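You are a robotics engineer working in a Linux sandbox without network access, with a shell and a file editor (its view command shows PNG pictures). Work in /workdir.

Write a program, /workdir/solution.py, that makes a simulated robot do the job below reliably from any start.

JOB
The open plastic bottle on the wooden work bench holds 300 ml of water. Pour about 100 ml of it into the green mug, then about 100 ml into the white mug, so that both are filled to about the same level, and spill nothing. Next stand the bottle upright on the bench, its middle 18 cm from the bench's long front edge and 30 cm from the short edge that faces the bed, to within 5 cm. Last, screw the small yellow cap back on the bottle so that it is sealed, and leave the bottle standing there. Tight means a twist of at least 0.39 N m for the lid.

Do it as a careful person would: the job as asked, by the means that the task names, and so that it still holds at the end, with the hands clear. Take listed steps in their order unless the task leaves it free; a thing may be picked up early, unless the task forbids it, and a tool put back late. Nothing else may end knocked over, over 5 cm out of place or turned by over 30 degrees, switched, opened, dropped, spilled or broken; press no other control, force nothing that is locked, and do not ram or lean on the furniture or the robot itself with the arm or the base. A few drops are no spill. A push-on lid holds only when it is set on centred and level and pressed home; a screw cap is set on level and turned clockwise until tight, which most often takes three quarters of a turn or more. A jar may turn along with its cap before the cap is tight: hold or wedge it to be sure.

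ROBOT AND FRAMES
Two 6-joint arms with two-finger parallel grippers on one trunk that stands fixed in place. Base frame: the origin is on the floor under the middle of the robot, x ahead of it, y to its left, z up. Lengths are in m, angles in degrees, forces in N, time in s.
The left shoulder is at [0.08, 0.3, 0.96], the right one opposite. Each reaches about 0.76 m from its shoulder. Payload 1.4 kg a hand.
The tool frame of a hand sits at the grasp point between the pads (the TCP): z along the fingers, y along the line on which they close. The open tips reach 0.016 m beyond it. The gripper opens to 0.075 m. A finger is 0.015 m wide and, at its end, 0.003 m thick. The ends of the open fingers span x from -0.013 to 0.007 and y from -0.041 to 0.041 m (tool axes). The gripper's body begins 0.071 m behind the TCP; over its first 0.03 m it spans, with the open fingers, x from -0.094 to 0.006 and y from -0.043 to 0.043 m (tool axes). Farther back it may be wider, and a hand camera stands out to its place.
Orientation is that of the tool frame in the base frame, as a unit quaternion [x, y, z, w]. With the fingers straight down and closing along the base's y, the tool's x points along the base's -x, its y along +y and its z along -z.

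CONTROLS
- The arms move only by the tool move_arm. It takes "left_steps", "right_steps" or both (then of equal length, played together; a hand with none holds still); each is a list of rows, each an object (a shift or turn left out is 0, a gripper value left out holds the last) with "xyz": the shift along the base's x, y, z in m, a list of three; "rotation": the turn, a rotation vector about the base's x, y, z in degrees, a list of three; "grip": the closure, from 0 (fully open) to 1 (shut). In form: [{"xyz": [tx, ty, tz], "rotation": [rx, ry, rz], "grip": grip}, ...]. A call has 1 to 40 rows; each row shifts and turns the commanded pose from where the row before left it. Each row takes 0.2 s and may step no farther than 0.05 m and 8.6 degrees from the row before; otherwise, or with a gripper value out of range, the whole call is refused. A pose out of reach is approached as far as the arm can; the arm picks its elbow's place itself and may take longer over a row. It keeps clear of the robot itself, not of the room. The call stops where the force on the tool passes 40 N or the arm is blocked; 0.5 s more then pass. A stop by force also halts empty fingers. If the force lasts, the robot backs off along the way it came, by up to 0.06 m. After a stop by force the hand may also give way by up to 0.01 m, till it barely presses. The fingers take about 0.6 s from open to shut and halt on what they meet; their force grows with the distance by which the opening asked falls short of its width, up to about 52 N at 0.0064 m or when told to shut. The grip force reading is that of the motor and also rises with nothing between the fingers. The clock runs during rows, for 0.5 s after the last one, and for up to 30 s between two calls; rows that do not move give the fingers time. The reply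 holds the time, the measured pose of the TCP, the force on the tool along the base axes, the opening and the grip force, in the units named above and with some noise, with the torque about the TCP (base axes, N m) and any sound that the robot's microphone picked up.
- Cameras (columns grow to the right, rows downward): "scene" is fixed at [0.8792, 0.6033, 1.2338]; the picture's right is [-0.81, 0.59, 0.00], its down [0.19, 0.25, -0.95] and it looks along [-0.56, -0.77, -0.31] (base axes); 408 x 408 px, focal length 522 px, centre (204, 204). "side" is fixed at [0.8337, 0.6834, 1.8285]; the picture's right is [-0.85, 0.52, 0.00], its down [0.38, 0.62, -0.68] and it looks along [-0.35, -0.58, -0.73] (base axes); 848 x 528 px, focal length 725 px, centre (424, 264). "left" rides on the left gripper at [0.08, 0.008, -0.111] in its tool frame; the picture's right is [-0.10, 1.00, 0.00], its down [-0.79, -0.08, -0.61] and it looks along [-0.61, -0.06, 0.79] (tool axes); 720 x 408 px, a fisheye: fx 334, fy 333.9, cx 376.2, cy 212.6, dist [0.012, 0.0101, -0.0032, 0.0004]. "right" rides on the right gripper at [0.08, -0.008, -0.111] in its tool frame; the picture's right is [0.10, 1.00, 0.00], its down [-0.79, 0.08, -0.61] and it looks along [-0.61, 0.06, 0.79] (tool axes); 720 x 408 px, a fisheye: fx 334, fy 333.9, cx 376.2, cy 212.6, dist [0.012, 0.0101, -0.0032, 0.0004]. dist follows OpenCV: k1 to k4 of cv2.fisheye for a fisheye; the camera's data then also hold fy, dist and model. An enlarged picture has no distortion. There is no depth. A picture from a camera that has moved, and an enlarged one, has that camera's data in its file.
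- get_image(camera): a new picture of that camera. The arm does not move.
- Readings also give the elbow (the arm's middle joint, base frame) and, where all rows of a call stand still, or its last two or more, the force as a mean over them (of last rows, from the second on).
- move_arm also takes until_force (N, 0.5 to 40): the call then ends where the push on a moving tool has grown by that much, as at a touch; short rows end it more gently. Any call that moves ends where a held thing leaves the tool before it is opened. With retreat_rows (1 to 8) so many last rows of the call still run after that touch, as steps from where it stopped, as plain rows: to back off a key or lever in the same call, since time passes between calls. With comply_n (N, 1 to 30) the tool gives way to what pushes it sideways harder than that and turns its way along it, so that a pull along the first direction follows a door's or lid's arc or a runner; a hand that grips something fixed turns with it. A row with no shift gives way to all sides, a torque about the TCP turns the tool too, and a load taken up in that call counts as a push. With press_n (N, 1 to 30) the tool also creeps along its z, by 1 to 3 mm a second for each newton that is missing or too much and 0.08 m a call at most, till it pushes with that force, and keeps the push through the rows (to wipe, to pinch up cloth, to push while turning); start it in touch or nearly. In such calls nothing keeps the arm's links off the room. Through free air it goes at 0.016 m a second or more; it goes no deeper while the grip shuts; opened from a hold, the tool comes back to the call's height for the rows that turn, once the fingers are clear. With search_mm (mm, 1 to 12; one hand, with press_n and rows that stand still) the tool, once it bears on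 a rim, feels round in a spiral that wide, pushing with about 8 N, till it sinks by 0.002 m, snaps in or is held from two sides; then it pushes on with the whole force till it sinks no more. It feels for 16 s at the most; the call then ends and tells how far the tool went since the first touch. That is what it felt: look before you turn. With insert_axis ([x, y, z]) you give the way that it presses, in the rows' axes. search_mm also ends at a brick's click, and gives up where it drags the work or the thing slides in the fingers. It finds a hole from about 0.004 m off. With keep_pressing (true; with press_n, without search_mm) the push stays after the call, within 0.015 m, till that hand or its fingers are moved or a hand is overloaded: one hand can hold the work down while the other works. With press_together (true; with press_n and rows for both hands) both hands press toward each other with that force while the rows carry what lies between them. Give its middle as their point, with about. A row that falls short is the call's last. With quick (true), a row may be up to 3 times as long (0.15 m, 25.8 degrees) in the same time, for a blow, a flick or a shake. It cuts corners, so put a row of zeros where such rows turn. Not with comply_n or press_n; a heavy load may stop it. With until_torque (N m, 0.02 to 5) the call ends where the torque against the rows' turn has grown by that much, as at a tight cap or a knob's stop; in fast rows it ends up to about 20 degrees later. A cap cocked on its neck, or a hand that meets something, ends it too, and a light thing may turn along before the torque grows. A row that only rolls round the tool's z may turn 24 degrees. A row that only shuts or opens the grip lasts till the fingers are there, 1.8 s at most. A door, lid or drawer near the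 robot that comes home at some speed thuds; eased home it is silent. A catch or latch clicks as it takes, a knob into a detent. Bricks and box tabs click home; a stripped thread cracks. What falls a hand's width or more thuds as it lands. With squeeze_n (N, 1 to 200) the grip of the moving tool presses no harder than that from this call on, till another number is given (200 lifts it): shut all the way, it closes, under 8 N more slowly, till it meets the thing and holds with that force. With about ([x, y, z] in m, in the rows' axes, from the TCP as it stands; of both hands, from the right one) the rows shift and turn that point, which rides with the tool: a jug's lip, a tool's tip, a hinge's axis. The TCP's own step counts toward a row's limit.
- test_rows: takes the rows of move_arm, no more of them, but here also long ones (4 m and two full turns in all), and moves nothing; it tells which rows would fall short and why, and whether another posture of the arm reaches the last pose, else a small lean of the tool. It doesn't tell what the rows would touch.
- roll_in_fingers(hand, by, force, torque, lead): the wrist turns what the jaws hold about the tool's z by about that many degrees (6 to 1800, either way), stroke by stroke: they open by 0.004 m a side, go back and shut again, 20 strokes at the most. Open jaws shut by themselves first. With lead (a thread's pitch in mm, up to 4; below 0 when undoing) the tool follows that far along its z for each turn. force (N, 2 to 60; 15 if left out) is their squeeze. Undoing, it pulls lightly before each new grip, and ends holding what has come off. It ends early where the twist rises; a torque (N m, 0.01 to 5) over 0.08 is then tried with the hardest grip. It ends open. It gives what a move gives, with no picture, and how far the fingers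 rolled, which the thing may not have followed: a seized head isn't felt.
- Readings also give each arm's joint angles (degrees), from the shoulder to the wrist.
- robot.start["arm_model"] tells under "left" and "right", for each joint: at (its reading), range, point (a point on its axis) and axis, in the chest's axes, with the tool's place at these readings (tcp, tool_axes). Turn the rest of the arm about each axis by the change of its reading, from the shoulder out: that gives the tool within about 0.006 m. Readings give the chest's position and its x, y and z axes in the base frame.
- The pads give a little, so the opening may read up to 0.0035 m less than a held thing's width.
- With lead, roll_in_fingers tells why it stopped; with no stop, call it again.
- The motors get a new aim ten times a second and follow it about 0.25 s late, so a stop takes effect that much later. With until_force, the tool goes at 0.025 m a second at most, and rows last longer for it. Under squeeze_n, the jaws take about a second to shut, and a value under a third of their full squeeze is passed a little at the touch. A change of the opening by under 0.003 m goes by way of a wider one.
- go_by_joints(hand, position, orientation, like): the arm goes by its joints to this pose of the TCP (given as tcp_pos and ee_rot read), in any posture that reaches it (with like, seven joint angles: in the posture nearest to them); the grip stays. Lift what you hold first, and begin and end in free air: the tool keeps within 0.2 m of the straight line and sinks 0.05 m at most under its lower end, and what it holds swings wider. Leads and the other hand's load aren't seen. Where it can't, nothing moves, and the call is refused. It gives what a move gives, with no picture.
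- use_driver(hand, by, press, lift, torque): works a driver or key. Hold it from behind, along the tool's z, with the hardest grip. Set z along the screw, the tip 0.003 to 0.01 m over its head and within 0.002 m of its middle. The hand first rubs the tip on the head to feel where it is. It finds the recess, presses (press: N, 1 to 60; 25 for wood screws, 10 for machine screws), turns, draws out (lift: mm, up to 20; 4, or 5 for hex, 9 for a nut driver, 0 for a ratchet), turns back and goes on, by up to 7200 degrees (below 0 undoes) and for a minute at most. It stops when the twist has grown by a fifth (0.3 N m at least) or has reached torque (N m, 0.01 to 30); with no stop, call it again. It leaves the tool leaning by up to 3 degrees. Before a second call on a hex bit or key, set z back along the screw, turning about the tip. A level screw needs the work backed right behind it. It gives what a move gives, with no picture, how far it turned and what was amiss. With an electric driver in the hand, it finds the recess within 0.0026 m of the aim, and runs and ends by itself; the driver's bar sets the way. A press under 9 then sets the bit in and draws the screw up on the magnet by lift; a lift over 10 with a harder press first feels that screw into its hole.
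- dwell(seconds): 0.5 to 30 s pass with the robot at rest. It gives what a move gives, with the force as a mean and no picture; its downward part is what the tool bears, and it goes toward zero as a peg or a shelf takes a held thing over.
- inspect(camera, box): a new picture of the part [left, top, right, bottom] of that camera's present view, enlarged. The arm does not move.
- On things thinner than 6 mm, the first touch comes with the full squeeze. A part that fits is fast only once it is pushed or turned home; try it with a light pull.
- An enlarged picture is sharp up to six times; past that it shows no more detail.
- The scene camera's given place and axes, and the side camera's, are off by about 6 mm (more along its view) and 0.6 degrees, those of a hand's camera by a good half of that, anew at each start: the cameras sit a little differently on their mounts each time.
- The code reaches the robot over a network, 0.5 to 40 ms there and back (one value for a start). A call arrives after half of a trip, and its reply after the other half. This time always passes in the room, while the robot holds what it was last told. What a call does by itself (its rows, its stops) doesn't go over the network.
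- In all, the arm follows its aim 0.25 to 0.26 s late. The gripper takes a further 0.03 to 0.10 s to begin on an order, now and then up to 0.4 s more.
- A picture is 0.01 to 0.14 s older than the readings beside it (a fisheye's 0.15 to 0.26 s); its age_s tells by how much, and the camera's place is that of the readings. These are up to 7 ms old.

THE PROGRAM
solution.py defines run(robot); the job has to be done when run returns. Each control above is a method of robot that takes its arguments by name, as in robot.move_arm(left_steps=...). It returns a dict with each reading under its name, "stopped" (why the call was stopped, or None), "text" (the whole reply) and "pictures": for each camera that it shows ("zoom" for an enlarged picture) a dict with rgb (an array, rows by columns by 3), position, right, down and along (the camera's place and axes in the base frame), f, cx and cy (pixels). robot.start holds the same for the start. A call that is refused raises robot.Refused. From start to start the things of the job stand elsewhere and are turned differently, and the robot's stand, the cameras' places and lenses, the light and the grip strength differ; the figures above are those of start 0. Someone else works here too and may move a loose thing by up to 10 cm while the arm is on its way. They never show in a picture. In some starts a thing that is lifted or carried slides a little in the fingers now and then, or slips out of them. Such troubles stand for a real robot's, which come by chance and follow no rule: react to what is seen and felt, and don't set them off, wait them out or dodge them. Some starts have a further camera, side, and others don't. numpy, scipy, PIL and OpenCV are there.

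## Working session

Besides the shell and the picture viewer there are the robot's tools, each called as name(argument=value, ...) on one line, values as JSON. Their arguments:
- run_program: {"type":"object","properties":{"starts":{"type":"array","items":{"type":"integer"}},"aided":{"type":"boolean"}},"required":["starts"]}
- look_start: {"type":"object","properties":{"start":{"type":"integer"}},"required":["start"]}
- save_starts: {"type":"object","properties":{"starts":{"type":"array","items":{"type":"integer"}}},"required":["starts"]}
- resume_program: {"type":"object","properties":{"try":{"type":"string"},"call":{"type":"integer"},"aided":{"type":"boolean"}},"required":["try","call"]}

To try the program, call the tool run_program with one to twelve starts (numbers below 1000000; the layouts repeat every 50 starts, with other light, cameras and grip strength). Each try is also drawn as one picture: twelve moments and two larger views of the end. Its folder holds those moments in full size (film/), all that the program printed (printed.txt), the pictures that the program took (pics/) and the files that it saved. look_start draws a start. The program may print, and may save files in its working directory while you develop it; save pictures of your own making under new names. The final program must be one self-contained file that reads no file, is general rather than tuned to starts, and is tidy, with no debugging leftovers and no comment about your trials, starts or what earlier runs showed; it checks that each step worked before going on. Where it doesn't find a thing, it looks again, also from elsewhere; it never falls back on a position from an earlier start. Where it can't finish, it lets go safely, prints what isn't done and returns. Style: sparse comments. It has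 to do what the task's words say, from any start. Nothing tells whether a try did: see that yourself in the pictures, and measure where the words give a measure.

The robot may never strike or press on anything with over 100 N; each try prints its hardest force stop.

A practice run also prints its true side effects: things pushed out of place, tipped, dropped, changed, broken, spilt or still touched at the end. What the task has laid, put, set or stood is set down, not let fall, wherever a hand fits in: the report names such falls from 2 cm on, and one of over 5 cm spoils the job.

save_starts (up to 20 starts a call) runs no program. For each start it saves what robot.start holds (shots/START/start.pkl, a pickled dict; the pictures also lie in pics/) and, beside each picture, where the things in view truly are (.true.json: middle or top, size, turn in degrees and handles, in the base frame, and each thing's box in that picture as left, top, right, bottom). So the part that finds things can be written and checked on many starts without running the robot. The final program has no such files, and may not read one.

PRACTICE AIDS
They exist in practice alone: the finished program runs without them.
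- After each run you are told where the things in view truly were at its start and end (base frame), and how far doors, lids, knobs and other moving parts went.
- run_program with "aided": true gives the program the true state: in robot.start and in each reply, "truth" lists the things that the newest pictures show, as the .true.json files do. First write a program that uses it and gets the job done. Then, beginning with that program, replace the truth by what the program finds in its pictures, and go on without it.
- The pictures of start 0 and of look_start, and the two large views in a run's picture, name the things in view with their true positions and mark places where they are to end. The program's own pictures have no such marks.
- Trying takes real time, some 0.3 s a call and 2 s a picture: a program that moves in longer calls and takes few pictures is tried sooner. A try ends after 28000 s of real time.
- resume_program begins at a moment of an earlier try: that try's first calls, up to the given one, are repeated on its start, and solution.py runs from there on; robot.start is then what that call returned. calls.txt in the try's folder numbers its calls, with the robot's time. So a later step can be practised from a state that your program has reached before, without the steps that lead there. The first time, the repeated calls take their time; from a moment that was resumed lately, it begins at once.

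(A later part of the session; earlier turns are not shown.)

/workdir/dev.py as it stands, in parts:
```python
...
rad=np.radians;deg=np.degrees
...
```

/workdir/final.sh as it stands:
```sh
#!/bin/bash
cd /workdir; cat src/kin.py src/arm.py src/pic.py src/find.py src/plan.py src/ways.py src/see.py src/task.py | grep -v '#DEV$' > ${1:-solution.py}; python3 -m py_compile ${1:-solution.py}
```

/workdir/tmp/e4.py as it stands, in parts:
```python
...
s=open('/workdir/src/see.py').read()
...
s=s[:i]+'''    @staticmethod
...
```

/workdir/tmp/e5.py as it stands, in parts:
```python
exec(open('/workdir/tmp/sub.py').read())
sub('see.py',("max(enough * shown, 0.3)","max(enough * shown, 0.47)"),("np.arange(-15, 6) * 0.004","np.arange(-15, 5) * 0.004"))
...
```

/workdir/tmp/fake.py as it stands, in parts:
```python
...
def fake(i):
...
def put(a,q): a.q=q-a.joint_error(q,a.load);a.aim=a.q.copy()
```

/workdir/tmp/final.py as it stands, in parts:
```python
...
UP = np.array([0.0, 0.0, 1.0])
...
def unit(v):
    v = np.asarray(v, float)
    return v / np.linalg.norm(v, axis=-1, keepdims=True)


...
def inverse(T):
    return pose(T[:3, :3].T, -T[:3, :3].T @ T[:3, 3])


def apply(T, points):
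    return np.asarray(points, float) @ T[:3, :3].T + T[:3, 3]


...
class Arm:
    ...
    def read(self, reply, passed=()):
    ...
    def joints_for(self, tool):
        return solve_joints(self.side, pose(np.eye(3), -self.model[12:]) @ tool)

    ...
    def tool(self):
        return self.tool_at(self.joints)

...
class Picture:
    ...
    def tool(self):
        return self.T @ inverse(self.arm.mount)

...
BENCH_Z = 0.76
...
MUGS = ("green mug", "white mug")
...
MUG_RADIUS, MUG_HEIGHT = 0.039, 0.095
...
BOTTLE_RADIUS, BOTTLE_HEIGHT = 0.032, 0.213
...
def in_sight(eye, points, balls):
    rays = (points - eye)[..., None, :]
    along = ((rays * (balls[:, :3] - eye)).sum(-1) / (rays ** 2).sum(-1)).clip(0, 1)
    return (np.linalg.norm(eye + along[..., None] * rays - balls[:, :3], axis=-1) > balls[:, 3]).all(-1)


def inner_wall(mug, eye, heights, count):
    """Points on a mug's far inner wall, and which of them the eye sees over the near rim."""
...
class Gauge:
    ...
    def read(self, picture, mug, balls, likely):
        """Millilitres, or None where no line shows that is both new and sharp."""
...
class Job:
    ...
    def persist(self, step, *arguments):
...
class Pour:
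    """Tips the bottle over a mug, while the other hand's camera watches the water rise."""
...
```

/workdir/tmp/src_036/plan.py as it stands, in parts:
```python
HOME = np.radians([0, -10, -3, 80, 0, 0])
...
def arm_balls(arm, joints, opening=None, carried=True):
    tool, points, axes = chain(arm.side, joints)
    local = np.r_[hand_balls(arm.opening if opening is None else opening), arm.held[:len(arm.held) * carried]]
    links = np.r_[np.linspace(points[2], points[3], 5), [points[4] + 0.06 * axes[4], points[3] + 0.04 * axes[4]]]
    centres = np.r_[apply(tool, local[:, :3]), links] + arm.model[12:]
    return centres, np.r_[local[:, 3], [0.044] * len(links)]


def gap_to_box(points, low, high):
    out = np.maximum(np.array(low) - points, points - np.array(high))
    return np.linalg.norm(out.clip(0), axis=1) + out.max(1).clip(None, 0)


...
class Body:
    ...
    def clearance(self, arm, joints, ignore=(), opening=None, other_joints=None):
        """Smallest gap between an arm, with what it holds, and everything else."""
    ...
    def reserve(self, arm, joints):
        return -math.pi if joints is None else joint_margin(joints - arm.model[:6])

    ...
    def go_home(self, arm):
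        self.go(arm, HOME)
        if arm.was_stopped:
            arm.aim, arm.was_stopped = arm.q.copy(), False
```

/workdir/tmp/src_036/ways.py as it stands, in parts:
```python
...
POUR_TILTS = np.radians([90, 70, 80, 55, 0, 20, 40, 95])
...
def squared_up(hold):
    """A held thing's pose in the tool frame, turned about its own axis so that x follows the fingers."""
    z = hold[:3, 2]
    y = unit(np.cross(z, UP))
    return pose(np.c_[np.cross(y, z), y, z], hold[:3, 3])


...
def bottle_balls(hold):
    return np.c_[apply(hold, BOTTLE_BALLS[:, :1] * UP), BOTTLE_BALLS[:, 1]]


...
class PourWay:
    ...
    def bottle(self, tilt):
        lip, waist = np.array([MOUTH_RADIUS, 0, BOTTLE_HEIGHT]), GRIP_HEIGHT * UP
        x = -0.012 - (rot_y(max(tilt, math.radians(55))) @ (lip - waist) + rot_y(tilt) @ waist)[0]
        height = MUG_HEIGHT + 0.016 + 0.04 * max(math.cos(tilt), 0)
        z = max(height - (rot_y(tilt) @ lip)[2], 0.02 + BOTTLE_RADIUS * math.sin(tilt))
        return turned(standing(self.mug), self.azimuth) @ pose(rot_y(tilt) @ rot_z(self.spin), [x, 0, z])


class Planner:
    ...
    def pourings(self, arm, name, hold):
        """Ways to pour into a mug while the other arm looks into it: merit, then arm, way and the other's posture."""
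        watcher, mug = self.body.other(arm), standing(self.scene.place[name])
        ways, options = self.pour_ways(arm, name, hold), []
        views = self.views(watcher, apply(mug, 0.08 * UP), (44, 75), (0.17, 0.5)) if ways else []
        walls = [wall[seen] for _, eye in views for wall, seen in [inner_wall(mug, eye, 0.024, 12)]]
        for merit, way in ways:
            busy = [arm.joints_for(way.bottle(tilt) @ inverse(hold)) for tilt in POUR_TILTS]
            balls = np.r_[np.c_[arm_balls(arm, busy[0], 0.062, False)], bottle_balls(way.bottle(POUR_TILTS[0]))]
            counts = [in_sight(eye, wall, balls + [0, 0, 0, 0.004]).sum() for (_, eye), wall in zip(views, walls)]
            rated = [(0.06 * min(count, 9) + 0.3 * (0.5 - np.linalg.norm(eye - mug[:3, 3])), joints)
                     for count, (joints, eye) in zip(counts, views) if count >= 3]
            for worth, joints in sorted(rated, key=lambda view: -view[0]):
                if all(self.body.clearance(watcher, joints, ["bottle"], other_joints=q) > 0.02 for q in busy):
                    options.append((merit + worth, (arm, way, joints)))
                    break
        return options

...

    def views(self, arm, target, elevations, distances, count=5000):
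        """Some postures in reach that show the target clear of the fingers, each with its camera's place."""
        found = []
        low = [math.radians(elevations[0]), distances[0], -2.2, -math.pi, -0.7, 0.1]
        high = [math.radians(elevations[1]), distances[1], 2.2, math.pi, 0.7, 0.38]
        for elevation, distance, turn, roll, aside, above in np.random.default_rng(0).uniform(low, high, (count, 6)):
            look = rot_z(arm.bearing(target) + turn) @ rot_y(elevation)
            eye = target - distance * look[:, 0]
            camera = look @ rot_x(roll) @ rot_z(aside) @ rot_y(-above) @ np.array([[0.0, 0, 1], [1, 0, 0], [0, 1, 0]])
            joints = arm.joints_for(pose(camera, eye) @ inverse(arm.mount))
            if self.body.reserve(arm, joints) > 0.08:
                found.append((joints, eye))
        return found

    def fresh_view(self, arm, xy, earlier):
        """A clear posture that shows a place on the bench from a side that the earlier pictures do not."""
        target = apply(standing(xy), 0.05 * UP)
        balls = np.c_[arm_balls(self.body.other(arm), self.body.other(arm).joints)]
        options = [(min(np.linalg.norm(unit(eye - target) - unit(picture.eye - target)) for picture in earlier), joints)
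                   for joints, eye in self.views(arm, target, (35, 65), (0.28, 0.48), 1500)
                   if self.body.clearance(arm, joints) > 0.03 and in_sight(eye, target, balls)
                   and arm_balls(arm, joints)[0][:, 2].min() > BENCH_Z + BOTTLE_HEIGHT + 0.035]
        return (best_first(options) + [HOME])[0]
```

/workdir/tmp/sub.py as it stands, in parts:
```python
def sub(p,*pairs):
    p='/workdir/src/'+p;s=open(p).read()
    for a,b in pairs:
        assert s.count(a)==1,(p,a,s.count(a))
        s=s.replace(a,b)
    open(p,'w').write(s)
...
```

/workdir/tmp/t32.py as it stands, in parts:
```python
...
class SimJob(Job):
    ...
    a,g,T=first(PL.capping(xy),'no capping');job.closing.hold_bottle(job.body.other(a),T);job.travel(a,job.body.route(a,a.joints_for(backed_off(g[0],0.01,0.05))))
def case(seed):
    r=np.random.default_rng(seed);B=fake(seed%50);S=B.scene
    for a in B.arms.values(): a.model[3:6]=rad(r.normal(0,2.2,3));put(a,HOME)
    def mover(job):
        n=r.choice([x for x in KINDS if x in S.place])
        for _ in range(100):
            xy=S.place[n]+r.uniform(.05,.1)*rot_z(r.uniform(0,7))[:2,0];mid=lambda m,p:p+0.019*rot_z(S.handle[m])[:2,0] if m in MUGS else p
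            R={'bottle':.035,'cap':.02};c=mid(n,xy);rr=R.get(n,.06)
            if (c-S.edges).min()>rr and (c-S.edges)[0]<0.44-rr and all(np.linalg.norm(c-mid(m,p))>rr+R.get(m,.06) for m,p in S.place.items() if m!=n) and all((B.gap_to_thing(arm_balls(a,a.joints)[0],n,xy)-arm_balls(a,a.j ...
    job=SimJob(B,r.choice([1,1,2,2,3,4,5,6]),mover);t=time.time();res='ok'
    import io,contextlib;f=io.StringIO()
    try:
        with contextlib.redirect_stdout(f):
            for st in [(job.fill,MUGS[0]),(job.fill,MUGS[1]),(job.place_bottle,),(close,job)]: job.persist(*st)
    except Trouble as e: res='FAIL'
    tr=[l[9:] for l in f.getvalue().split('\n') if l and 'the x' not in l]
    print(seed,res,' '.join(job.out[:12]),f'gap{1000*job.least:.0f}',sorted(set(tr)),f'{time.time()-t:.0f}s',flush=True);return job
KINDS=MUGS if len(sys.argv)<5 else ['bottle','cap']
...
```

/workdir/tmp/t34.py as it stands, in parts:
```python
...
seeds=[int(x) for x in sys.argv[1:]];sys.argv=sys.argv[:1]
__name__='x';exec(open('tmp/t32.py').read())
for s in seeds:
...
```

```bash
cd /workdir; cat > tmp/t40.py <<'E'
exec(open('tmp/t32.py').read().split("def case(seed)")[0])
def pour_run(s,portion):
    c,r=arm_balls(s.watcher,s.watcher.joints);s.job.poured[s.name]=100
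    eye=(s.watcher.tool@s.watcher.mount)[:3,3];mug=s.mug;d=eye-apply(mug,0.08*UP);wall,seen=inner_wall(mug,eye,0.024,12)
    hold=squared_up(s.job.hold);q=s.arm.joints_for(s.way.bottle(POUR_TILTS[0])@inverse(hold));balls=np.r_[np.c_[arm_balls(s.arm,q,0.062,False)],bottle_balls(s.way.bottle(POUR_TILTS[0]))]
    n=in_sight(eye,wall[seen],balls+[0,0,0,0.004]).sum()
    s.job.out.append(f'[{s.arm.side[0]} az{deg(s.way.azimuth):3.0f} sp{deg(s.way.spin):3.0f} h{1000*((c[:,2]-r).min()-BENCH_Z-MUG_HEIGHT):4.0f} d{100*np.linalg.norm(d):.0f} e{deg(np.arcsin(unit(d)[2])):.0f} n{n:2d}]');s.body.go_home(s.watcher)
Pour.run=pour_run
for seed in range(int(sys.argv[1]),int(sys.argv[3]),int(sys.argv[2])):
    r=np.random.default_rng(seed);B=fake(seed%50)
    for a in B.arms.values(): a.model[3:6]=rad(r.normal(0,2.2,3));put(a,HOME)
    job=SimJob(B,-1,None);t=time.time();res='ok'
    try:
        for st in [(job.fill,MUGS[0]),(job.fill,MUGS[1])]: job.persist(*st)
    except Trouble as e: res='FAIL'
    print(seed,res,' '.join(x for x in job.out if x[0]=='['),f'{time.time()-t:.0f}s',flush=True)
E
(python3 tmp/t40.py 0 2 50 > tmp/mcA.txt 2>&1 &) ; python3 tmp/t40.py 1 2 50 > tmp/mcB.txt 2>&1; sleep 15; sort -n tmp/mcA.txt tmp/mcB.txt > tmp/views_old.txt
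python3 - <<'E'
exec(open('/workdir/tmp/sub.py').read())
sub('ways.py',
 ('views = self.views(watcher, apply(mug, 0.08 * UP), (44, 75), (0.17, 0.5)) if ways else []',
  'views = self.views(watcher, apply(mug, 0.08 * UP), (44, 75), (0.17, 0.5), MUG_HEIGHT + 0.012) if ways else []'),
 ('''    def views(self, arm, target, elevations, distances, count=5000):
        """Some postures in reach that show the target clear of the fingers, each with its camera's place."""''',
  '''    def views(self, arm, target, elevations, distances, height, count=5000):
        """Some postures above a height that show the target clear of the fingers, each with its camera's place."""'''),
 ('''            if self.body.reserve(arm, joints) > 0.08:
''','''            if self.body.reserve(arm, joints) > 0.08 and lowest_point(arm, joints) > BENCH_Z + height:
'''),
 ('''                   for joints, eye in self.views(arm, target, (35, 65), (0.28, 0.48), 1500)
                   if self.body.clearance(arm, joints) > 0.03 and in_sight(eye, target, balls)
                   and arm_balls(arm, joints)[0][:, 2].min() > BENCH_Z + BOTTLE_HEIGHT + 0.035]''',
  '''                   for joints, eye in self.views(arm, target, (35, 65), (0.28, 0.48), BOTTLE_HEIGHT + 0.028, 1500)
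                   if self.body.clearance(arm, joints) > 0.03 and in_sight(eye, target, balls)]'''))
sub('plan.py',('''def gap_to_box(points''','''def lowest_point(arm, joints):
    centres, radii = arm_balls(arm, joints)
    return (centres[:, 2] - radii).min()


def gap_to_box(points'''))
E
(python3 tmp/t40.py 0 2 50 > tmp/mcA.txt 2>&1 &) ; python3 tmp/t40.py 1 2 50 > tmp/mcB.txt 2>&1; sleep 15; sort -n tmp/mcA.txt tmp/mcB.txt > tmp/views_new.txt; paste tmp/views_old.txt tmp/views_new.txt | sed 's/ ok//g'
```

```text
0 [r az 90 sp-45 h  -7 d19 e68 n12] [l az250 sp 45 h -26 d18 e51 n10] 7s	0 [r az 90 sp-45 h  21 d20 e57 n12] [l az250 sp 45 h  26 d19 e55 n12] 7s
1 [r az110 sp-45 h  -7 d19 e68 n12] [l az250 sp 45 h  26 d19 e55 n12] 6s	1 [r az110 sp-45 h  21 d20 e57 n12] [l az250 sp 45 h  26 d19 e55 n12] 6s
2 [r az140 sp-45 h  -6 d19 e70 n12] [r az310 sp 45 h  -9 d21 e61 n12] 6s	2 [r az140 sp-45 h  17 d20 e60 n12] [r az310 sp 45 h  49 d27 e61 n12] 6s
3 [r az120 sp-45 h  -6 d19 e70 n12] [r az340 sp 45 h 197 d37 e54 n 8] 4s	3 [r az120 sp-45 h  36 d21 e52 n10] [r az340 sp 45 h 197 d37 e54 n 8] 4s
4 [r az140 sp-45 h  -7 d19 e68 n12] [r az310 sp 45 h 271 d48 e54 n 8] 4s	4 [r az140 sp-45 h  17 d20 e60 n12] [r az310 sp 45 h 271 d48 e54 n 8] 4s
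5 [r az150 sp-45 h  -2 d19 e57 n12] [r az320 sp 45 h  14 d24 e59 n 9] 5s	5 [r az150 sp-45 h  17 d20 e60 n12] [r az320 sp 45 h  14 d24 e59 n 9] 5s
6 [l az290 sp 45 h  21 d23 e53 n10] [r az330 sp 45 h 143 d39 e54 n 9] 5s	6 [l az290 sp 45 h  21 d23 e53 n10] [r az330 sp 45 h 143 d39 e54 n 9] 4s
7 [r az100 sp-45 h  -7 d19 e68 n12] [r az320 sp 45 h  14 d24 e59 n 9] 6s	7 [r az100 sp-45 h  21 d20 e57 n12] [r az320 sp 45 h  14 d24 e59 n 9] 6s
8 [r az110 sp-45 h  -6 d19 e68 n12] [r az320 sp 45 h  11 d25 e51 n 8] 4s	8 [r az110 sp-45 h  36 d21 e52 n10] [r az310 sp 45 h 271 d48 e54 n 8] 4s
9 [r az 90 sp-45 h  -7 d19 e68 n12] [r az330 sp 45 h  92 d35 e54 n 7] 3s	9 [r az 90 sp-45 h  63 d22 e63 n12] [r az330 sp 45 h  92 d35 e54 n 7] 3s
10 [r az130 sp-45 h  -6 d19 e70 n12] [r az340 sp 45 h 197 d37 e54 n10] 3s	10 [r az130 sp-45 h  36 d21 e52 n10] [r az340 sp 45 h 197 d37 e54 n10] 3s
11 [r az 90 sp-45 h  -7 d19 e68 n12] [l az250 sp 45 h  26 d19 e55 n12] 5s	11 [r az 90 sp-45 h  21 d20 e57 n12] [l az250 sp 45 h  26 d19 e55 n12] 5s
12 [l az270 sp 45 h 120 d31 e55 n10] [l az240 sp 45 h  -9 d19 e70 n12] 5s	12 [l az270 sp 45 h 120 d31 e55 n10] [l az240 sp 45 h  13 d20 e57 n12] 5s
13 [r az130 sp-45 h  -6 d19 e70 n12] [l az240 sp 45 h -29 d19 e57 n12] 6s	13 [r az130 sp-45 h  17 d20 e60 n12] [l az240 sp 45 h  17 d20 e75 n12] 7s
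14 [r az140 sp-45 h  -2 d19 e57 n12] [r az310 sp 45 h 271 d48 e54 n 8] 4s	14 [r az140 sp-45 h  17 d20 e60 n12] [r az310 sp 45 h 271 d48 e54 n 8] 4s
15 [r az 90 sp-45 h  -6 d19 e68 n12] [r az330 sp 45 h 142 d31 e58 n10] 5s	15 [r az 90 sp-45 h  21 d20 e57 n12] [r az330 sp 45 h 142 d31 e58 n10] 5s
16 [r az130 sp-45 h  -6 d19 e70 n12] [l az260 sp 45 h  26 d19 e54 n12] 6s	16 [r az130 sp-45 h  36 d21 e52 n10] [l az260 sp 45 h  26 d19 e54 n12] 6s
17 [r az140 sp-45 h  -6 d19 e70 n12] [r az350 sp 45 h 114 d33 e59 n12] 4s	17 [r az140 sp-45 h  17 d20 e60 n12] [r az350 sp 45 h 114 d33 e59 n12] 4s
18 [l az260 sp 45 h  12 d19 e70 n12] [l az270 sp 45 h  26 d19 e55 n12] 7s	18 [l az260 sp 45 h  24 d19 e70 n12] [l az270 sp 45 h  26 d19 e55 n12] 7s
19 [l az280 sp 45 h 120 d31 e55 n10] [r az330 sp 45 h  52 d28 e59 n10] 9s	19 [l az280 sp 45 h 120 d31 e55 n10] [r az330 sp 45 h  52 d28 e59 n10] 10s
20 [r az120 sp-45 h  -6 d19 e70 n12] [r az  0 sp 45 h -20 d20 e55 n12] 6s	20 [r az120 sp-45 h  36 d21 e52 n10] [r az  0 sp 45 h  20 d25 e56 n10] 6s
21 [l az 40 sp-45 h 180 d37 e51 n 8] [r az100 sp-45 h  16 d21 e59 n12] 3s	21 [l az 40 sp-45 h 180 d37 e51 n 8] [r az100 sp-45 h  16 d21 e59 n12] 3s
22 [r az140 sp-45 h  -6 d19 e68 n10] [r az350 sp 45 h -20 d20 e55 n12] 5s	22 [r az140 sp-45 h  17 d20 e60 n12] [r az340 sp 45 h  52 d28 e59 n12] 5s
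23 [r az110 sp-45 h  -7 d19 e68 n12] [r az290 sp 45 h 251 d47 e50 n 5] 4s	23 [r az110 sp-45 h  36 d21 e52 n10] [r az290 sp 45 h 251 d47 e50 n 5] 4s
24 [r az130 sp-45 h  -6 d19 e70 n12] [r az300 sp 45 h  -9 d21 e61 n12] 5s	24 [r az130 sp-45 h  36 d21 e52 n10] [r az330 sp 45 h  14 d24 e59 n12] 6s
25 [l az260 sp 45 h  21 d23 e53 n10] [l az230 sp 45 h   2 d19 e56 n12] 6s	25 [l az260 sp 45 h  21 d23 e53 n10] [l az230 sp 45 h  17 d20 e75 n10] 7s
26 [r az110 sp-45 h  -6 d19 e68 n12] [l az270 sp 45 h  26 d19 e54 n12] 7s	26 [r az110 sp-45 h  36 d21 e52 n10] [l az270 sp 45 h  26 d19 e54 n12] 7s
27 [r az110 sp-45 h  -7 d19 e68 n12] [r az330 sp 45 h 197 d37 e54 n 8] 4s	27 [r az110 sp-45 h  21 d20 e57 n12] [r az330 sp 45 h 197 d37 e54 n 8] 4s
28 [l az 20 sp-45 h   3 d22 e53 n10] [l az270 sp 45 h -29 d19 e57 n12] 4s	28 [l az 40 sp-45 h 207 d37 e54 n 8] [l az270 sp 45 h  17 d20 e75 n12] 4s
29 [r az 90 sp-45 h  -7 d19 e68 n12] [r az330 sp 45 h 197 d37 e54 n 7] 6s	29 [r az 90 sp-45 h  21 d20 e57 n12] [r az330 sp 45 h 197 d37 e54 n 7] 6s
30 [r az120 sp-45 h  -6 d19 e70 n12] [l az240 sp 45 h -35 d20 e52 n10] 6s	30 [r az120 sp-45 h  24 d20 e74 n12] [l az240 sp 45 h  13 d20 e57 n12] 7s
31 [r az120 sp-45 h  -6 d19 e70 n12] [r az 60 sp-45 h  20 d25 e56 n10] 5s	31 [r az110 sp-45 h  36 d21 e52 n10] [r az 60 sp-45 h  20 d25 e56 n10] 6s
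32 [r az110 sp-45 h  -7 d19 e68 n12] [r az300 sp 45 h -25 d22 e55 n10] 6s	32 [r az110 sp-45 h  36 d21 e52 n10] [l az270 sp 45 h  26 d19 e54 n12] 6s
33 [r az110 sp-45 h  -7 d19 e68 n12] [l az260 sp 45 h  26 d19 e54 n12] 7s	33 [r az110 sp-45 h  36 d21 e52 n10] [l az260 sp 45 h  26 d19 e54 n12] 7s
34 [r az110 sp-45 h  -7 d19 e68 n12] [l az240 sp 45 h -26 d18 e51 n10] 6s	34 [r az110 sp-45 h  21 d20 e57 n12] [l az240 sp 45 h  13 d20 e57 n12] 6s
35 [l az270 sp 45 h 120 d31 e55 n10] [l az240 sp 45 h   2 d19 e56 n12] 5s	35 [l az270 sp 45 h 120 d31 e55 n10] [l az240 sp 45 h  17 d20 e75 n12] 6s
36 [r az110 sp-45 h  -7 d19 e68 n12] [r az 80 sp-45 h  29 d23 e57 n12] 4s	36 [r az110 sp-45 h  21 d20 e57 n12] [r az 80 sp-45 h  29 d23 e57 n12] 4s
37 [r az150 sp-45 h -34 d20 e56 n12] [r az290 sp 45 h 206 d38 e51 n 7] 5s	37 [r az150 sp-45 h  24 d20 e74 n12] [r az290 sp 45 h 206 d38 e51 n 7] 5s
38 [r az130 sp-45 h  -6 d19 e70 n12] [r az330 sp 45 h  14 d24 e59 n12] 5s	38 [r az130 sp-45 h  17 d20 e60 n12] [r az330 sp 45 h  14 d24 e59 n12] 5s
39 [l az290 sp 45 h   3 d22 e53 n10] [l az270 sp 45 h  26 d19 e54 n12] 8s	39 [l az290 sp 45 h  21 d23 e53 n10] [l az270 sp 45 h  26 d19 e54 n12] 9s
40 [r az130 sp-45 h  -6 d19 e70 n12] [r az350 sp 45 h -20 d20 e55 n12] 4s	40 [r az130 sp-45 h  36 d21 e52 n10] [r az340 sp 45 h  92 d35 e54 n 8] 4s
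41 [r az 80 sp-45 h  -7 d19 e68 n12] [l az250 sp 45 h -26 d18 e51 n10] 8s	41 [r az 90 sp-45 h  21 d20 e57 n12] [l az250 sp 45 h  26 d19 e54 n12] 8s
42 [r az110 sp-45 h  -6 d19 e70 n12] [r az340 sp 45 h 142 d31 e58 n10] 6s	42 [r az110 sp-45 h  36 d21 e52 n10] [r az340 sp 45 h 142 d31 e58 n10] 6s
43 [r az120 sp-45 h  -6 d19 e70 n12] [l az260 sp 45 h  26 d19 e54 n12] 7s	43 [r az110 sp-45 h  36 d21 e52 n10] [l az260 sp 45 h  26 d19 e54 n12] 7s
44 [l az300 sp 45 h   3 d22 e53 n10] [r az340 sp 45 h 197 d37 e54 n 8] 7s	44 [l az260 sp 45 h  21 d23 e53 n10] [r az340 sp 45 h 197 d37 e54 n 8] 7s
45 [r az 70 sp-45 h  -7 d19 e68 n12] [l az260 sp 45 h  26 d19 e55 n12] 8s	45 [r az 90 sp-45 h  21 d20 e57 n12] [l az260 sp 45 h  26 d19 e55 n12] 8s
46 [r az150 sp-45 h  -2 d19 e57 n12] [l az230 sp 45 h -26 d18 e51 n10] 5s	46 [r az150 sp-45 h  17 d20 e60 n12] [l az230 sp 45 h  13 d20 e57 n12] 5s
47 [l az300 sp 45 h 140 d33 e65 n12] [l az220 sp 45 h -26 d18 e51 n10] 5s	47 [l az300 sp 45 h 140 d33 e65 n12] [l az220 sp 45 h  18 d19 e51 n10] 5s
48 [l az 50 sp-45 h 223 d43 e52 n 8] [l az210 sp 45 h -26 d18 e51 n10] 3s	48 [l az 50 sp-45 h 223 d43 e52 n 8] [l az210 sp 45 h  18 d19 e51 n10] 4s
49 [r az120 sp-45 h  -7 d19 e68 n12] [r az310 sp 45 h 271 d48 e54 n 8] 3s	49 [r az120 sp-45 h  36 d21 e52 n10] [r az310 sp 45 h 271 d48 e54 n 8] 4s
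```

```bash
cd /workdir; ./final.sh tmp/final.py; python3 tmp/lint.py; ./final.sh; rm -rf tmp/src_040; cp -r src tmp/src_040; cp solution.py tmp/solution_040.py; diff tmp/solution_036.py solution.py; grep -c "DEV" solution.py
```

```text
unused top ['run']
Arm unused [] set()
Picture unused [] set()
Scene unused [] set()
Trouble unused [] set()
Slipped unused [] set()
Blocked unused [] set()
Missing unused [] set()
Body unused [] set()
PourWay unused [] set()
Planner unused [] set()
Gauge unused [] set()
Job unused [] set()
Pour unused [] set()
Closing unused [] set()
add unused set() undefined {'g', 'slots', 'H'} shadows set()
over_neck unused set() undefined {'bottle', 'yaw', 'self'} shadows set()
2058 lines; docstrings 86 comments 9 long 0
791a792,796
> def lowest_point(arm, joints):
>     centres, radii = arm_balls(arm, joints)
>     return (centres[:, 2] - radii).min()
> 
> 
1303c1308
<         views = self.views(watcher, apply(mug, 0.08 * UP), (44, 75), (0.17, 0.5)) if ways else []
---
>         views = self.views(watcher, apply(mug, 0.08 * UP), (44, 75), (0.17, 0.5), MUG_HEIGHT + 0.012) if ways else []
1332,1333c1337,1338
<     def views(self, arm, target, elevations, distances, count=5000):
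<         """Some postures in reach that show the target clear of the fingers, each with its camera's place."""
---
>     def views(self, arm, target, elevations, distances, height, count=5000):
>         """Some postures above a height that show the target clear of the fingers, each with its camera's place."""
1342c1347
<             if self.body.reserve(arm, joints) > 0.08:
---
>             if self.body.reserve(arm, joints) > 0.08 and lowest_point(arm, joints) > BENCH_Z + height:
1351,1353c1356,1357
<                    for joints, eye in self.views(arm, target, (35, 65), (0.28, 0.48), 1500)
<                    if self.body.clearance(arm, joints) > 0.03 and in_sight(eye, target, balls)
<                    and arm_balls(arm, joints)[0][:, 2].min() > BENCH_Z + BOTTLE_HEIGHT + 0.035]
---
>                    for joints, eye in self.views(arm, target, (35, 65), (0.28, 0.48), BOTTLE_HEIGHT + 0.028, 1500)
>                    if self.body.clearance(arm, joints) > 0.03 and in_sight(eye, target, balls)]
0
```

run_program(starts=[298793,898657,943580,435675,159374,182041,764512,363931,386576,602154,261784,249739])

```text
start 298793: the program ran to its end; ended at 495 s after 416 calls; force stops 0; side effects: none; picture: runs/040_start298793/film.png
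truly, at the start (base frame, m): water bottle middle [0.493, -0.101, 0.866], turned 5.0 degrees; mug middle [0.402, 0.183, 0.807], turned 108.0 degrees; mug middle [0.439, -0.216, 0.807], turned -137.0 degrees; front of the bench top [0.41, 0.45, 0.76], turned -90.0 degrees; purple sleep mask middle [0.651, 0.28, 0.763], its own corners [[0.619, 0.355, 0.763], [0.591, 0.224, 0.763], [0.678, 0.208, 0.763], [0.705, 0.335, 0.763]], 91% lying open; lid middle [0.64, 0.08, 0.766], turned -90.0 degrees; purple sleep mask middle [0.646, 0.55, 0.763], its own corners [[0.59, 0.61, 0.763], [0.609, 0.478, 0.763], [0.696, 0.491, 0.763], [0.678, 0.62, 0.763]], 91% lying open; blue sleep mask middle [0.798, 0.217, 0.768], its own corners [[0.847, 0.219, 0.763], [0.847, 0.219, 0.768], [0.762, 0.24, 0.768], [0.762, 0.241, 0.763]], 46% lying open
truly, at the end (base frame, m): water bottle middle [0.444, -0.005, 0.866], turned 66.0 degrees; mug middle [0.402, 0.183, 0.807], turned 108.0 degrees; mug middle [0.439, -0.216, 0.807], turned -137.0 degrees; front of the bench top [0.41, 0.45, 0.76], turned -90.0 degrees; lid middle [0.444, -0.005, 0.97], turned -34.0 degrees
truly, parts that move: right bench drawer slides from 0 (shut) to 390 (open) mm: 0 at the start, 0 to 0 on the way, 0 at the end; upper mask drawer slides from 0 (shut) to 170 (open) mm: 0 at the start, 0 to 0 on the way, 0 at the end; lower mask drawer slides from 0 (shut) to 170 (open) mm: 0 at the start, 0 to 0 on the way, 0 at the end
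Trouble: the bottle has slipped in the fingers.
The green mug holds about 98 ml, going by its waterline.
The white mug holds about 101 ml, going by its waterline.
Trouble: the bottle has slipped in the fingers.
The cap is tight, at a twist of about 0.75 N m.
The bottle stands 1.9 cm from its place.

start 898657: the program ran to its end; ended at 440 s after 401 calls; force stops 0; side effects: none; picture: runs/040_start898657/film.png
truly, at the start (base frame, m): water bottle middle [0.503, 0.07, 0.866], turned 28.0 degrees; mug middle [0.409, 0.211, 0.807], turned 154.0 degrees; mug middle [0.438, -0.195, 0.807], turned -110.0 degrees; front of the bench top [0.41, 0.45, 0.76], turned -90.0 degrees; purple sleep mask middle [0.651, 0.28, 0.763], its own corners [[0.619, 0.355, 0.763], [0.591, 0.224, 0.763], [0.678, 0.208, 0.763], [0.705, 0.335, 0.763]], 91% lying open; lid middle [0.64, 0.08, 0.766], turned -90.0 degrees; purple sleep mask middle [0.646, 0.55, 0.763], its own corners [[0.59, 0.61, 0.763], [0.609, 0.478, 0.763], [0.696, 0.491, 0.763], [0.678, 0.62, 0.763]], 91% lying open; blue sleep mask middle [0.798, 0.217, 0.768], its own corners [[0.847, 0.219, 0.763], [0.847, 0.219, 0.768], [0.762, 0.24, 0.768], [0.762, 0.241, 0.763]], 46% lying open
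truly, at the end (base frame, m): water bottle middle [0.461, -0.004, 0.866], turned 22.0 degrees; mug middle [0.409, 0.211, 0.807], turned 154.0 degrees; mug middle [0.438, -0.195, 0.807], turned -110.0 degrees; front of the bench top [0.41, 0.45, 0.76], turned -90.0 degrees; lid middle [0.461, -0.004, 0.97], turned -40.0 degrees
truly, parts that move: upper mask drawer slides from 0 (shut) to 170 (open) mm: 0 at the start, 0 to 0 on the way, 0 at the end; lower mask drawer slides from 0 (shut) to 170 (open) mm: 0 at the start, 0 to 0 on the way, 0 at the end
The green mug holds about 99 ml, going by its waterline.
The white mug holds about 103 ml, going by its waterline.
The cap is tight, at a twist of about 0.68 N m.
The bottle stands 0.7 cm from its place.

start 943580: the program ran to its end; ended at 487 s after 467 calls; force stops 0; side effects: none; picture: runs/040_start943580/film.png
truly, at the start (base frame, m): water bottle middle [0.542, -0.155, 0.866], turned -15.0 degrees; mug middle [0.531, 0.071, 0.807], turned -144.0 degrees; mug middle [0.418, -0.219, 0.807], turned -103.0 degrees; front of the bench top [0.46, 0.4, 0.76], turned -90.0 degrees; purple sleep mask middle [0.701, 0.23, 0.763], its own corners [[0.669, 0.305, 0.763], [0.641, 0.174, 0.763], [0.728, 0.158, 0.763], [0.755, 0.285, 0.763]], 91% lying open; purple sleep mask middle [0.696, 0.5, 0.763], its own corners [[0.64, 0.56, 0.763], [0.659, 0.428, 0.763], [0.746, 0.441, 0.763], [0.728, 0.57, 0.763]], 91% lying open; lid middle [0.69, 0.03, 0.766], turned -90.0 degrees
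truly, at the end (base frame, m): water bottle middle [0.514, -0.05, 0.866], turned 13.0 degrees; mug middle [0.544, 0.157, 0.807], turned -152.0 degrees; mug middle [0.418, -0.219, 0.807], turned -103.0 degrees; front of the bench top [0.46, 0.4, 0.76], turned -90.0 degrees; lid middle [0.514, -0.05, 0.97], turned -16.0 degrees
truly, parts that move: right bench drawer slides from 0 (shut) to 390 (open) mm: 0 at the start, 0 to 0 on the way, 0 at the end; upper mask drawer slides from 0 (shut) to 170 (open) mm: 0 at the start, 0 to 0 on the way, 0 at the end; lower mask drawer slides from 0 (shut) to 170 (open) mm: 0 at the start, 0 to 0 on the way, 0 at the end
Trouble: the green mug does not show where it was.
The green mug holds about 105 ml, going by its waterline.
The white mug holds about 107 ml, going by its waterline.
The cap is tight, at a twist of about 0.73 N m.
The bottle stands 0.2 cm from its place.

start 435675: the program ran to its end; ended at 498 s after 433 calls; force stops 0; side effects: none; picture: runs/040_start435675/film.png
truly, at the start (base frame, m): water bottle middle [0.579, -0.064, 0.866], turned 98.0 degrees; mug middle [0.505, 0.277, 0.807], turned 160.0 degrees; mug middle [0.465, -0.184, 0.807], turned 108.0 degrees; front of the bench top [0.46, 0.45, 0.76], turned -90.0 degrees; purple sleep mask middle [0.701, 0.28, 0.763], its own corners [[0.669, 0.355, 0.763], [0.641, 0.224, 0.763], [0.728, 0.208, 0.763], [0.755, 0.335, 0.763]], 91% lying open; lid middle [0.69, 0.08, 0.766], turned -90.0 degrees; purple sleep mask middle [0.696, 0.55, 0.763], its own corners [[0.64, 0.61, 0.763], [0.659, 0.478, 0.763], [0.746, 0.491, 0.763], [0.728, 0.62, 0.763]], 91% lying open
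truly, at the end (base frame, m): water bottle middle [0.51, 0.011, 0.866], turned 100.0 degrees; mug middle [0.505, 0.277, 0.807], turned 160.0 degrees; mug middle [0.416, -0.125, 0.807], turned 110.0 degrees; front of the bench top [0.46, 0.45, 0.76], turned -90.0 degrees; lid middle [0.51, 0.011, 0.97], turned -7.0 degrees
truly, parts that move: right bench drawer slides from 0 (shut) to 390 (open) mm: 0 at the start, 0 to 0 on the way, 0 at the end; upper mask drawer slides from 0 (shut) to 170 (open) mm: 0 at the start, 0 to 0 on the way, 0 at the end; lower mask drawer slides from 0 (shut) to 170 (open) mm: 0 at the start, 0 to 0 on the way, 0 at the end
The green mug holds about 106 ml, going by its waterline.
Trouble: the white mug does not show where it was.
Trouble: a move fell short.
The white mug holds about 104 ml, going by its waterline.
The cap is tight, at a twist of about 0.73 N m.
The bottle stands 0.6 cm from its place.

start 159374: the program ran to its end; ended at 408 s after 379 calls; force stops 0; side effects: none; picture: runs/040_start159374/film.png
truly, at the start (base frame, m): water bottle middle [0.523, 0.121, 0.866], turned -115.0 degrees; mug middle [0.443, 0.281, 0.807], turned 30.0 degrees; mug middle [0.449, -0.146, 0.807], turned -97.0 degrees; front of the bench top [0.41, 0.5, 0.76], turned -90.0 degrees; purple sleep mask middle [0.651, 0.33, 0.763], its own corners [[0.619, 0.405, 0.763], [0.591, 0.274, 0.763], [0.678, 0.258, 0.763], [0.705, 0.385, 0.763]], 91% lying open; lid middle [0.64, 0.13, 0.766], turned -90.0 degrees; purple sleep mask middle [0.646, 0.6, 0.763], its own corners [[0.59, 0.66, 0.763], [0.609, 0.528, 0.763], [0.696, 0.541, 0.763], [0.678, 0.67, 0.763]], 91% lying open; blue sleep mask middle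 [0.798, 0.267, 0.768], its own corners [[0.847, 0.269, 0.763], [0.847, 0.269, 0.768], [0.762, 0.29, 0.768], [0.762, 0.291, 0.763]], 46% lying open
truly, at the end (base frame, m): water bottle middle [0.455, 0.052, 0.866], turned -122.0 degrees; mug middle [0.443, 0.281, 0.807], turned 30.0 degrees; mug middle [0.449, -0.146, 0.807], turned -97.0 degrees; front of the bench top [0.41, 0.5, 0.76], turned -90.0 degrees; lid middle [0.455, 0.052, 0.97], turned -50.0 degrees
truly, parts that move: upper mask drawer slides from 0 (shut) to 170 (open) mm: 0 at the start, 0 to 0 on the way, 0 at the end; lower mask drawer slides from 0 (shut) to 170 (open) mm: 0 at the start, 0 to 0 on the way, 0 at the end
The green mug holds about 99 ml, going by its waterline.
The white mug holds about 97 ml, going by its waterline.
The cap is tight, at a twist of about 0.73 N m.
The bottle stands 0.5 cm from its place.

start 182041: the program ran to its end; ended at 520 s after 459 calls; force stops 0; side effects: none; picture: runs/040_start182041/film.png
truly, at the start (base frame, m): water bottle middle [0.502, -0.081, 0.866], turned -81.0 degrees; mug middle [0.489, 0.137, 0.807], turned 71.0 degrees; mug middle [0.434, -0.227, 0.807], turned -143.0 degrees; front of the bench top [0.41, 0.45, 0.76], turned -90.0 degrees; purple sleep mask middle [0.651, 0.28, 0.763], its own corners [[0.619, 0.355, 0.763], [0.591, 0.224, 0.763], [0.678, 0.208, 0.763], [0.705, 0.335, 0.763]], 91% lying open; right bench drawer middle [0.528, 0.229, 0.646], slid to 0.0 (shut 0.0, open 0.39); lid middle [0.64, 0.08, 0.766], turned -90.0 degrees; purple sleep mask middle [0.646, 0.55, 0.763], its own corners [[0.59, 0.61, 0.763], [0.609, 0.478, 0.763], [0.696, 0.491, 0.763], [0.678, 0.62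, 0.763]], 91% lying open; blue sleep mask middle [0.798, 0.217, 0.768], its own corners [[0.847, 0.219, 0.763], [0.847, 0.219, 0.768], [0.762, 0.24, 0.768], [0.762, 0.241, 0.763]], 46% lying open
truly, at the end (base frame, m): water bottle middle [0.461, -0.001, 0.866], turned -79.0 degrees; mug middle [0.489, 0.137, 0.807], turned 71.0 degrees; mug middle [0.388, -0.194, 0.807], turned -144.0 degrees; front of the bench top [0.41, 0.45, 0.76], turned -90.0 degrees; lid middle [0.461, -0.001, 0.97], turned 2.0 degrees
truly, parts that move: right bench drawer slides from 0 (shut) to 390 (open) mm: 0 at the start, 0 to 0 on the way, 0 at the end; upper mask drawer slides from 0 (shut) to 170 (open) mm: 0 at the start, 0 to 0 on the way, 0 at the end; lower mask drawer slides from 0 (shut) to 170 (open) mm: 0 at the start, 0 to 0 on the way, 0 at the end
The green mug holds about 100 ml, going by its waterline.
Trouble: the bottle has slipped in the fingers.
Trouble: the white mug does not show where it was.
The white mug holds about 101 ml, going by the bottle's tilt.
The cap is tight, at a twist of about 0.69 N m.
The bottle stands 0.0 cm from its place.

start 764512: the program ran to its end; ended at 436 s after 426 calls; force stops 0; side effects: none; picture: runs/040_start764512/film.png
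truly, at the start (base frame, m): water bottle middle [0.502, -0.132, 0.866], turned -31.0 degrees; mug middle [0.431, 0.291, 0.807], turned -179.0 degrees; mug middle [0.423, -0.26, 0.807], turned -136.0 degrees; front of the bench top [0.41, 0.4, 0.76], turned -90.0 degrees; purple sleep mask middle [0.651, 0.23, 0.763], its own corners [[0.619, 0.305, 0.763], [0.591, 0.174, 0.763], [0.678, 0.158, 0.763], [0.705, 0.285, 0.763]], 91% lying open; purple sleep mask middle [0.646, 0.5, 0.763], its own corners [[0.59, 0.56, 0.763], [0.609, 0.428, 0.763], [0.696, 0.441, 0.763], [0.678, 0.57, 0.763]], 91% lying open; lid middle [0.64, 0.03, 0.766], turned -90.0 degrees; blue sleep mask middle [0.798, 0.167, 0.768], its own corners [[0.847, 0.169, 0.763], [0.847, 0.169, 0.768], [0.762, 0.19, 0.768], [0.762, 0.191, 0.763]], 46% lying open
truly, at the end (base frame, m): water bottle middle [0.471, -0.053, 0.866], turned -33.0 degrees; mug middle [0.431, 0.291, 0.807], turned -179.0 degrees; mug middle [0.423, -0.26, 0.807], turned -136.0 degrees; front of the bench top [0.41, 0.4, 0.76], turned -90.0 degrees; lid middle [0.471, -0.053, 0.97], turned -29.0 degrees
truly, parts that move: upper mask drawer slides from 0 (shut) to 170 (open) mm: 0 at the start, 0 to 0 on the way, 0 at the end; lower mask drawer slides from 0 (shut) to 170 (open) mm: 0 at the start, 0 to 0 on the way, 0 at the end
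The green mug holds about 100 ml, going by its waterline.
The white mug holds about 100 ml, going by its waterline.
The cap is tight, at a twist of about 0.70 N m.
The bottle stands 1.1 cm from its place.

start 363931: the program ran to its end; ended at 394 s after 355 calls; force stops 0; side effects: none; picture: runs/040_start363931/film.png
truly, at the start (base frame, m): water bottle middle [0.52, -0.052, 0.866], turned 160.0 degrees; mug middle [0.376, 0.184, 0.807], turned 12.0 degrees; mug middle [0.482, -0.262, 0.807], turned -41.0 degrees; front of the bench top [0.41, 0.35, 0.76], turned -90.0 degrees; purple sleep mask middle [0.651, 0.18, 0.763], its own corners [[0.619, 0.255, 0.763], [0.591, 0.124, 0.763], [0.678, 0.108, 0.763], [0.705, 0.235, 0.763]], 91% lying open; purple sleep mask middle [0.646, 0.45, 0.763], its own corners [[0.59, 0.51, 0.763], [0.609, 0.378, 0.763], [0.696, 0.391, 0.763], [0.678, 0.52, 0.763]], 91% lying open; lid middle [0.64, -0.02, 0.766], turned -90.0 degrees
truly, at the end (base frame, m): water bottle middle [0.457, -0.099, 0.866], turned 159.0 degrees; mug middle [0.376, 0.184, 0.807], turned 12.0 degrees; mug middle [0.482, -0.262, 0.807], turned -41.0 degrees; front of the bench top [0.41, 0.35, 0.76], turned -90.0 degrees; lid middle [0.457, -0.099, 0.97], turned -23.0 degrees
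truly, parts that move: upper mask drawer slides from 0 (shut) to 170 (open) mm: 0 at the start, 0 to 0 on the way, 0 at the end; lower mask drawer slides from 0 (shut) to 170 (open) mm: 0 at the start, 0 to 0 on the way, 0 at the end
The green mug holds about 100 ml, going by its waterline.
The white mug holds about 96 ml, going by its waterline.
The cap is tight, at a twist of about 0.69 N m.
The bottle stands 0.4 cm from its place.

start 386576: the program ran to its end; ended at 410 s after 349 calls; force stops 0; side effects: none; picture: runs/040_start386576/film.png
truly, at the start (base frame, m): water bottle middle [0.468, 0.083, 0.866], turned 75.0 degrees; mug middle [0.369, 0.174, 0.807], turned 87.0 degrees; mug middle [0.399, -0.161, 0.807], turned -112.0 degrees; front of the bench top [0.36, 0.45, 0.76], turned -90.0 degrees; purple sleep mask middle [0.601, 0.28, 0.763], its own corners [[0.569, 0.355, 0.763], [0.541, 0.224, 0.763], [0.628, 0.208, 0.763], [0.655, 0.335, 0.763]], 91% lying open; lid middle [0.59, 0.08, 0.766], turned -90.0 degrees; purple sleep mask middle [0.596, 0.55, 0.763], its own corners [[0.54, 0.61, 0.763], [0.559, 0.478, 0.763], [0.646, 0.491, 0.763], [0.628, 0.62, 0.763]], 91% lying open; blue sleep mask middle [0.748, 0.217, 0.768], its own corners [[0.797, 0.219, 0.763], [0.797, 0.219, 0.768], [0.712, 0.24, 0.768], [0.712, 0.241, 0.763]], 46% lying open
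truly, at the end (base frame, m): water bottle middle [0.406, -0.009, 0.866], turned 70.0 degrees; mug middle [0.369, 0.174, 0.807], turned 87.0 degrees; mug middle [0.399, -0.161, 0.807], turned -112.0 degrees; front of the bench top [0.36, 0.45, 0.76], turned -90.0 degrees; lid middle [0.406, -0.009, 0.97], turned -29.0 degrees; purple sleep mask middle [0.601, 0.28, 0.763], its own corners [[0.569, 0.355, 0.763], [0.541, 0.224, 0.763], [0.628, 0.208, 0.763], [0.655, 0.335, 0.763]], 91% lying open
truly, parts that move: upper mask drawer slides from 0 (shut) to 170 (open) mm: 0 at the start, 0 to 0 on the way, 0 at the end; lower mask drawer slides from 0 (shut) to 170 (open) mm: 0 at the start, 0 to 0 on the way, 0 at the end
The green mug holds about 98 ml, going by its waterline.
The white mug holds about 96 ml, going by its waterline.
The cap is tight, at a twist of about 0.69 N m.
The bottle stands 1.2 cm from its place.

start 602154: the program ran to its end; ended at 410 s after 389 calls; force stops 0; side effects: none; picture: runs/040_start602154/film.png
truly, at the start (base frame, m): water bottle middle [0.513, -0.121, 0.866], turned 126.0 degrees; mug middle [0.369, 0.251, 0.807], turned -124.0 degrees; mug middle [0.464, -0.272, 0.807], turned -114.0 degrees; front of the bench top [0.41, 0.4, 0.76], turned -90.0 degrees; purple sleep mask middle [0.651, 0.23, 0.763], its own corners [[0.619, 0.305, 0.763], [0.591, 0.174, 0.763], [0.678, 0.158, 0.763], [0.705, 0.285, 0.763]], 91% lying open; purple sleep mask middle [0.646, 0.5, 0.763], its own corners [[0.59, 0.56, 0.763], [0.609, 0.428, 0.763], [0.696, 0.441, 0.763], [0.678, 0.57, 0.763]], 91% lying open; lid middle [0.64, 0.03, 0.766], turned -90.0 degrees; blue sleep mask middle [0.798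, 0.167, 0.768], its own corners [[0.847, 0.169, 0.763], [0.847, 0.169, 0.768], [0.762, 0.19, 0.768], [0.762, 0.191, 0.763]], 46% lying open
truly, at the end (base frame, m): water bottle middle [0.462, -0.051, 0.866], turned 157.0 degrees; mug middle [0.369, 0.251, 0.807], turned -124.0 degrees; mug middle [0.464, -0.272, 0.807], turned -114.0 degrees; front of the bench top [0.41, 0.4, 0.76], turned -90.0 degrees; lid middle [0.462, -0.051, 0.97], turned -38.0 degrees
truly, parts that move: upper mask drawer slides from 0 (shut) to 170 (open) mm: 0 at the start, 0 to 0 on the way, 0 at the end; lower mask drawer slides from 0 (shut) to 170 (open) mm: 0 at the start, 0 to 0 on the way, 0 at the end
The green mug holds about 104 ml, going by its waterline.
The white mug holds about 98 ml, going by its waterline.
The cap is tight, at a twist of about 0.71 N m.
The bottle stands 0.4 cm from its place.

start 261784: the program ran to its end; ended at 412 s after 373 calls; force stops 0; side effects: none; picture: runs/040_start261784/film.png
truly, at the start (base frame, m): water bottle middle [0.497, -0.085, 0.866], turned -71.0 degrees; mug middle [0.349, 0.254, 0.807], turned 150.0 degrees; mug middle [0.376, -0.16, 0.807], turned 22.0 degrees; front of the bench top [0.41, 0.45, 0.76], turned -90.0 degrees; right bench drawer middle [0.528, 0.229, 0.646], slid to 0.0 (shut 0.0, open 0.39); purple sleep mask middle [0.651, 0.28, 0.763], its own corners [[0.619, 0.355, 0.763], [0.591, 0.224, 0.763], [0.678, 0.208, 0.763], [0.705, 0.335, 0.763]], 91% lying open; lid middle [0.64, 0.08, 0.766], turned -90.0 degrees; purple sleep mask middle [0.646, 0.55, 0.763], its own corners [[0.59, 0.61, 0.763], [0.609, 0.478, 0.763], [0.696, 0.491, 0.763], [0.678, 0.62, 0.763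]], 91% lying open; blue sleep mask middle [0.798, 0.217, 0.768], its own corners [[0.847, 0.219, 0.763], [0.847, 0.219, 0.768], [0.762, 0.24, 0.768], [0.762, 0.241, 0.763]], 46% lying open
truly, at the end (base frame, m): water bottle middle [0.462, 0.007, 0.866], turned -99.0 degrees; mug middle [0.349, 0.254, 0.807], turned 150.0 degrees; mug middle [0.376, -0.16, 0.807], turned 22.0 degrees; front of the bench top [0.41, 0.45, 0.76], turned -90.0 degrees; lid middle [0.462, 0.007, 0.97], turned -8.0 degrees
truly, parts that move: right bench drawer slides from 0 (shut) to 390 (open) mm: 0 at the start, 0 to 0 on the way, 0 at the end; upper mask drawer slides from 0 (shut) to 170 (open) mm: 0 at the start, 0 to 0 on the way, 0 at the end; lower mask drawer slides from 0 (shut) to 170 (open) mm: 0 at the start, 0 to 0 on the way, 0 at the end
The green mug holds about 98 ml, going by its waterline.
The white mug holds about 99 ml, going by its waterline.
The cap is tight, at a twist of about 0.70 N m.
The bottle stands 0.3 cm from its place.

start 249739: the program ran to its end; ended at 440 s after 369 calls; force stops 0; side effects: none; picture: runs/040_start249739/film.png
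truly, at the start (base frame, m): water bottle middle [0.485, 0.096, 0.866], turned -9.0 degrees; mug middle [0.453, 0.264, 0.807], turned -41.0 degrees; mug middle [0.424, -0.055, 0.807], turned 14.0 degrees; front of the bench top [0.36, 0.5, 0.76], turned -90.0 degrees; purple sleep mask middle [0.601, 0.33, 0.763], its own corners [[0.569, 0.405, 0.763], [0.541, 0.274, 0.763], [0.628, 0.258, 0.763], [0.655, 0.385, 0.763]], 91% lying open; lid middle [0.59, 0.13, 0.766], turned -90.0 degrees; blue sleep mask middle [0.748, 0.267, 0.768], its own corners [[0.797, 0.269, 0.763], [0.797, 0.269, 0.768], [0.712, 0.29, 0.768], [0.712, 0.291, 0.763]], 46% lying open; purple sleep mask middle [0.596, 0.6, 0.763], its own corners [[0.54, 0.66, 0.763], [0.559, 0.528, 0.763], [0.646, 0.541, 0.763], [0.628, 0.67, 0.763]], 91% lying open
truly, at the end (base frame, m): water bottle middle [0.409, 0.047, 0.866], turned -41.0 degrees; mug middle [0.453, 0.264, 0.807], turned -40.0 degrees; mug middle [0.424, -0.055, 0.807], turned 14.0 degrees; front of the bench top [0.36, 0.5, 0.76], turned -90.0 degrees; lid middle [0.409, 0.047, 0.97], turned 0.0 degrees; purple sleep mask middle [0.601, 0.33, 0.763], its own corners [[0.569, 0.405, 0.763], [0.541, 0.274, 0.763], [0.628, 0.258, 0.763], [0.655, 0.385, 0.763]], 91% lying open
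truly, parts that move: upper mask drawer slides from 0 (shut) to 170 (open) mm: 0 at the start, 0 to 0 on the way, 0 at the end; lower mask drawer slides from 0 (shut) to 170 (open) mm: 0 at the start, 0 to 0 on the way, 0 at the end
The green mug holds about 100 ml, going by its waterline.
The white mug holds about 104 ml, going by its waterline.
Trouble: the green mug does not show where it was.
The cap is tight, at a twist of about 0.71 N m.
The bottle stands 0.8 cm from its place.
```

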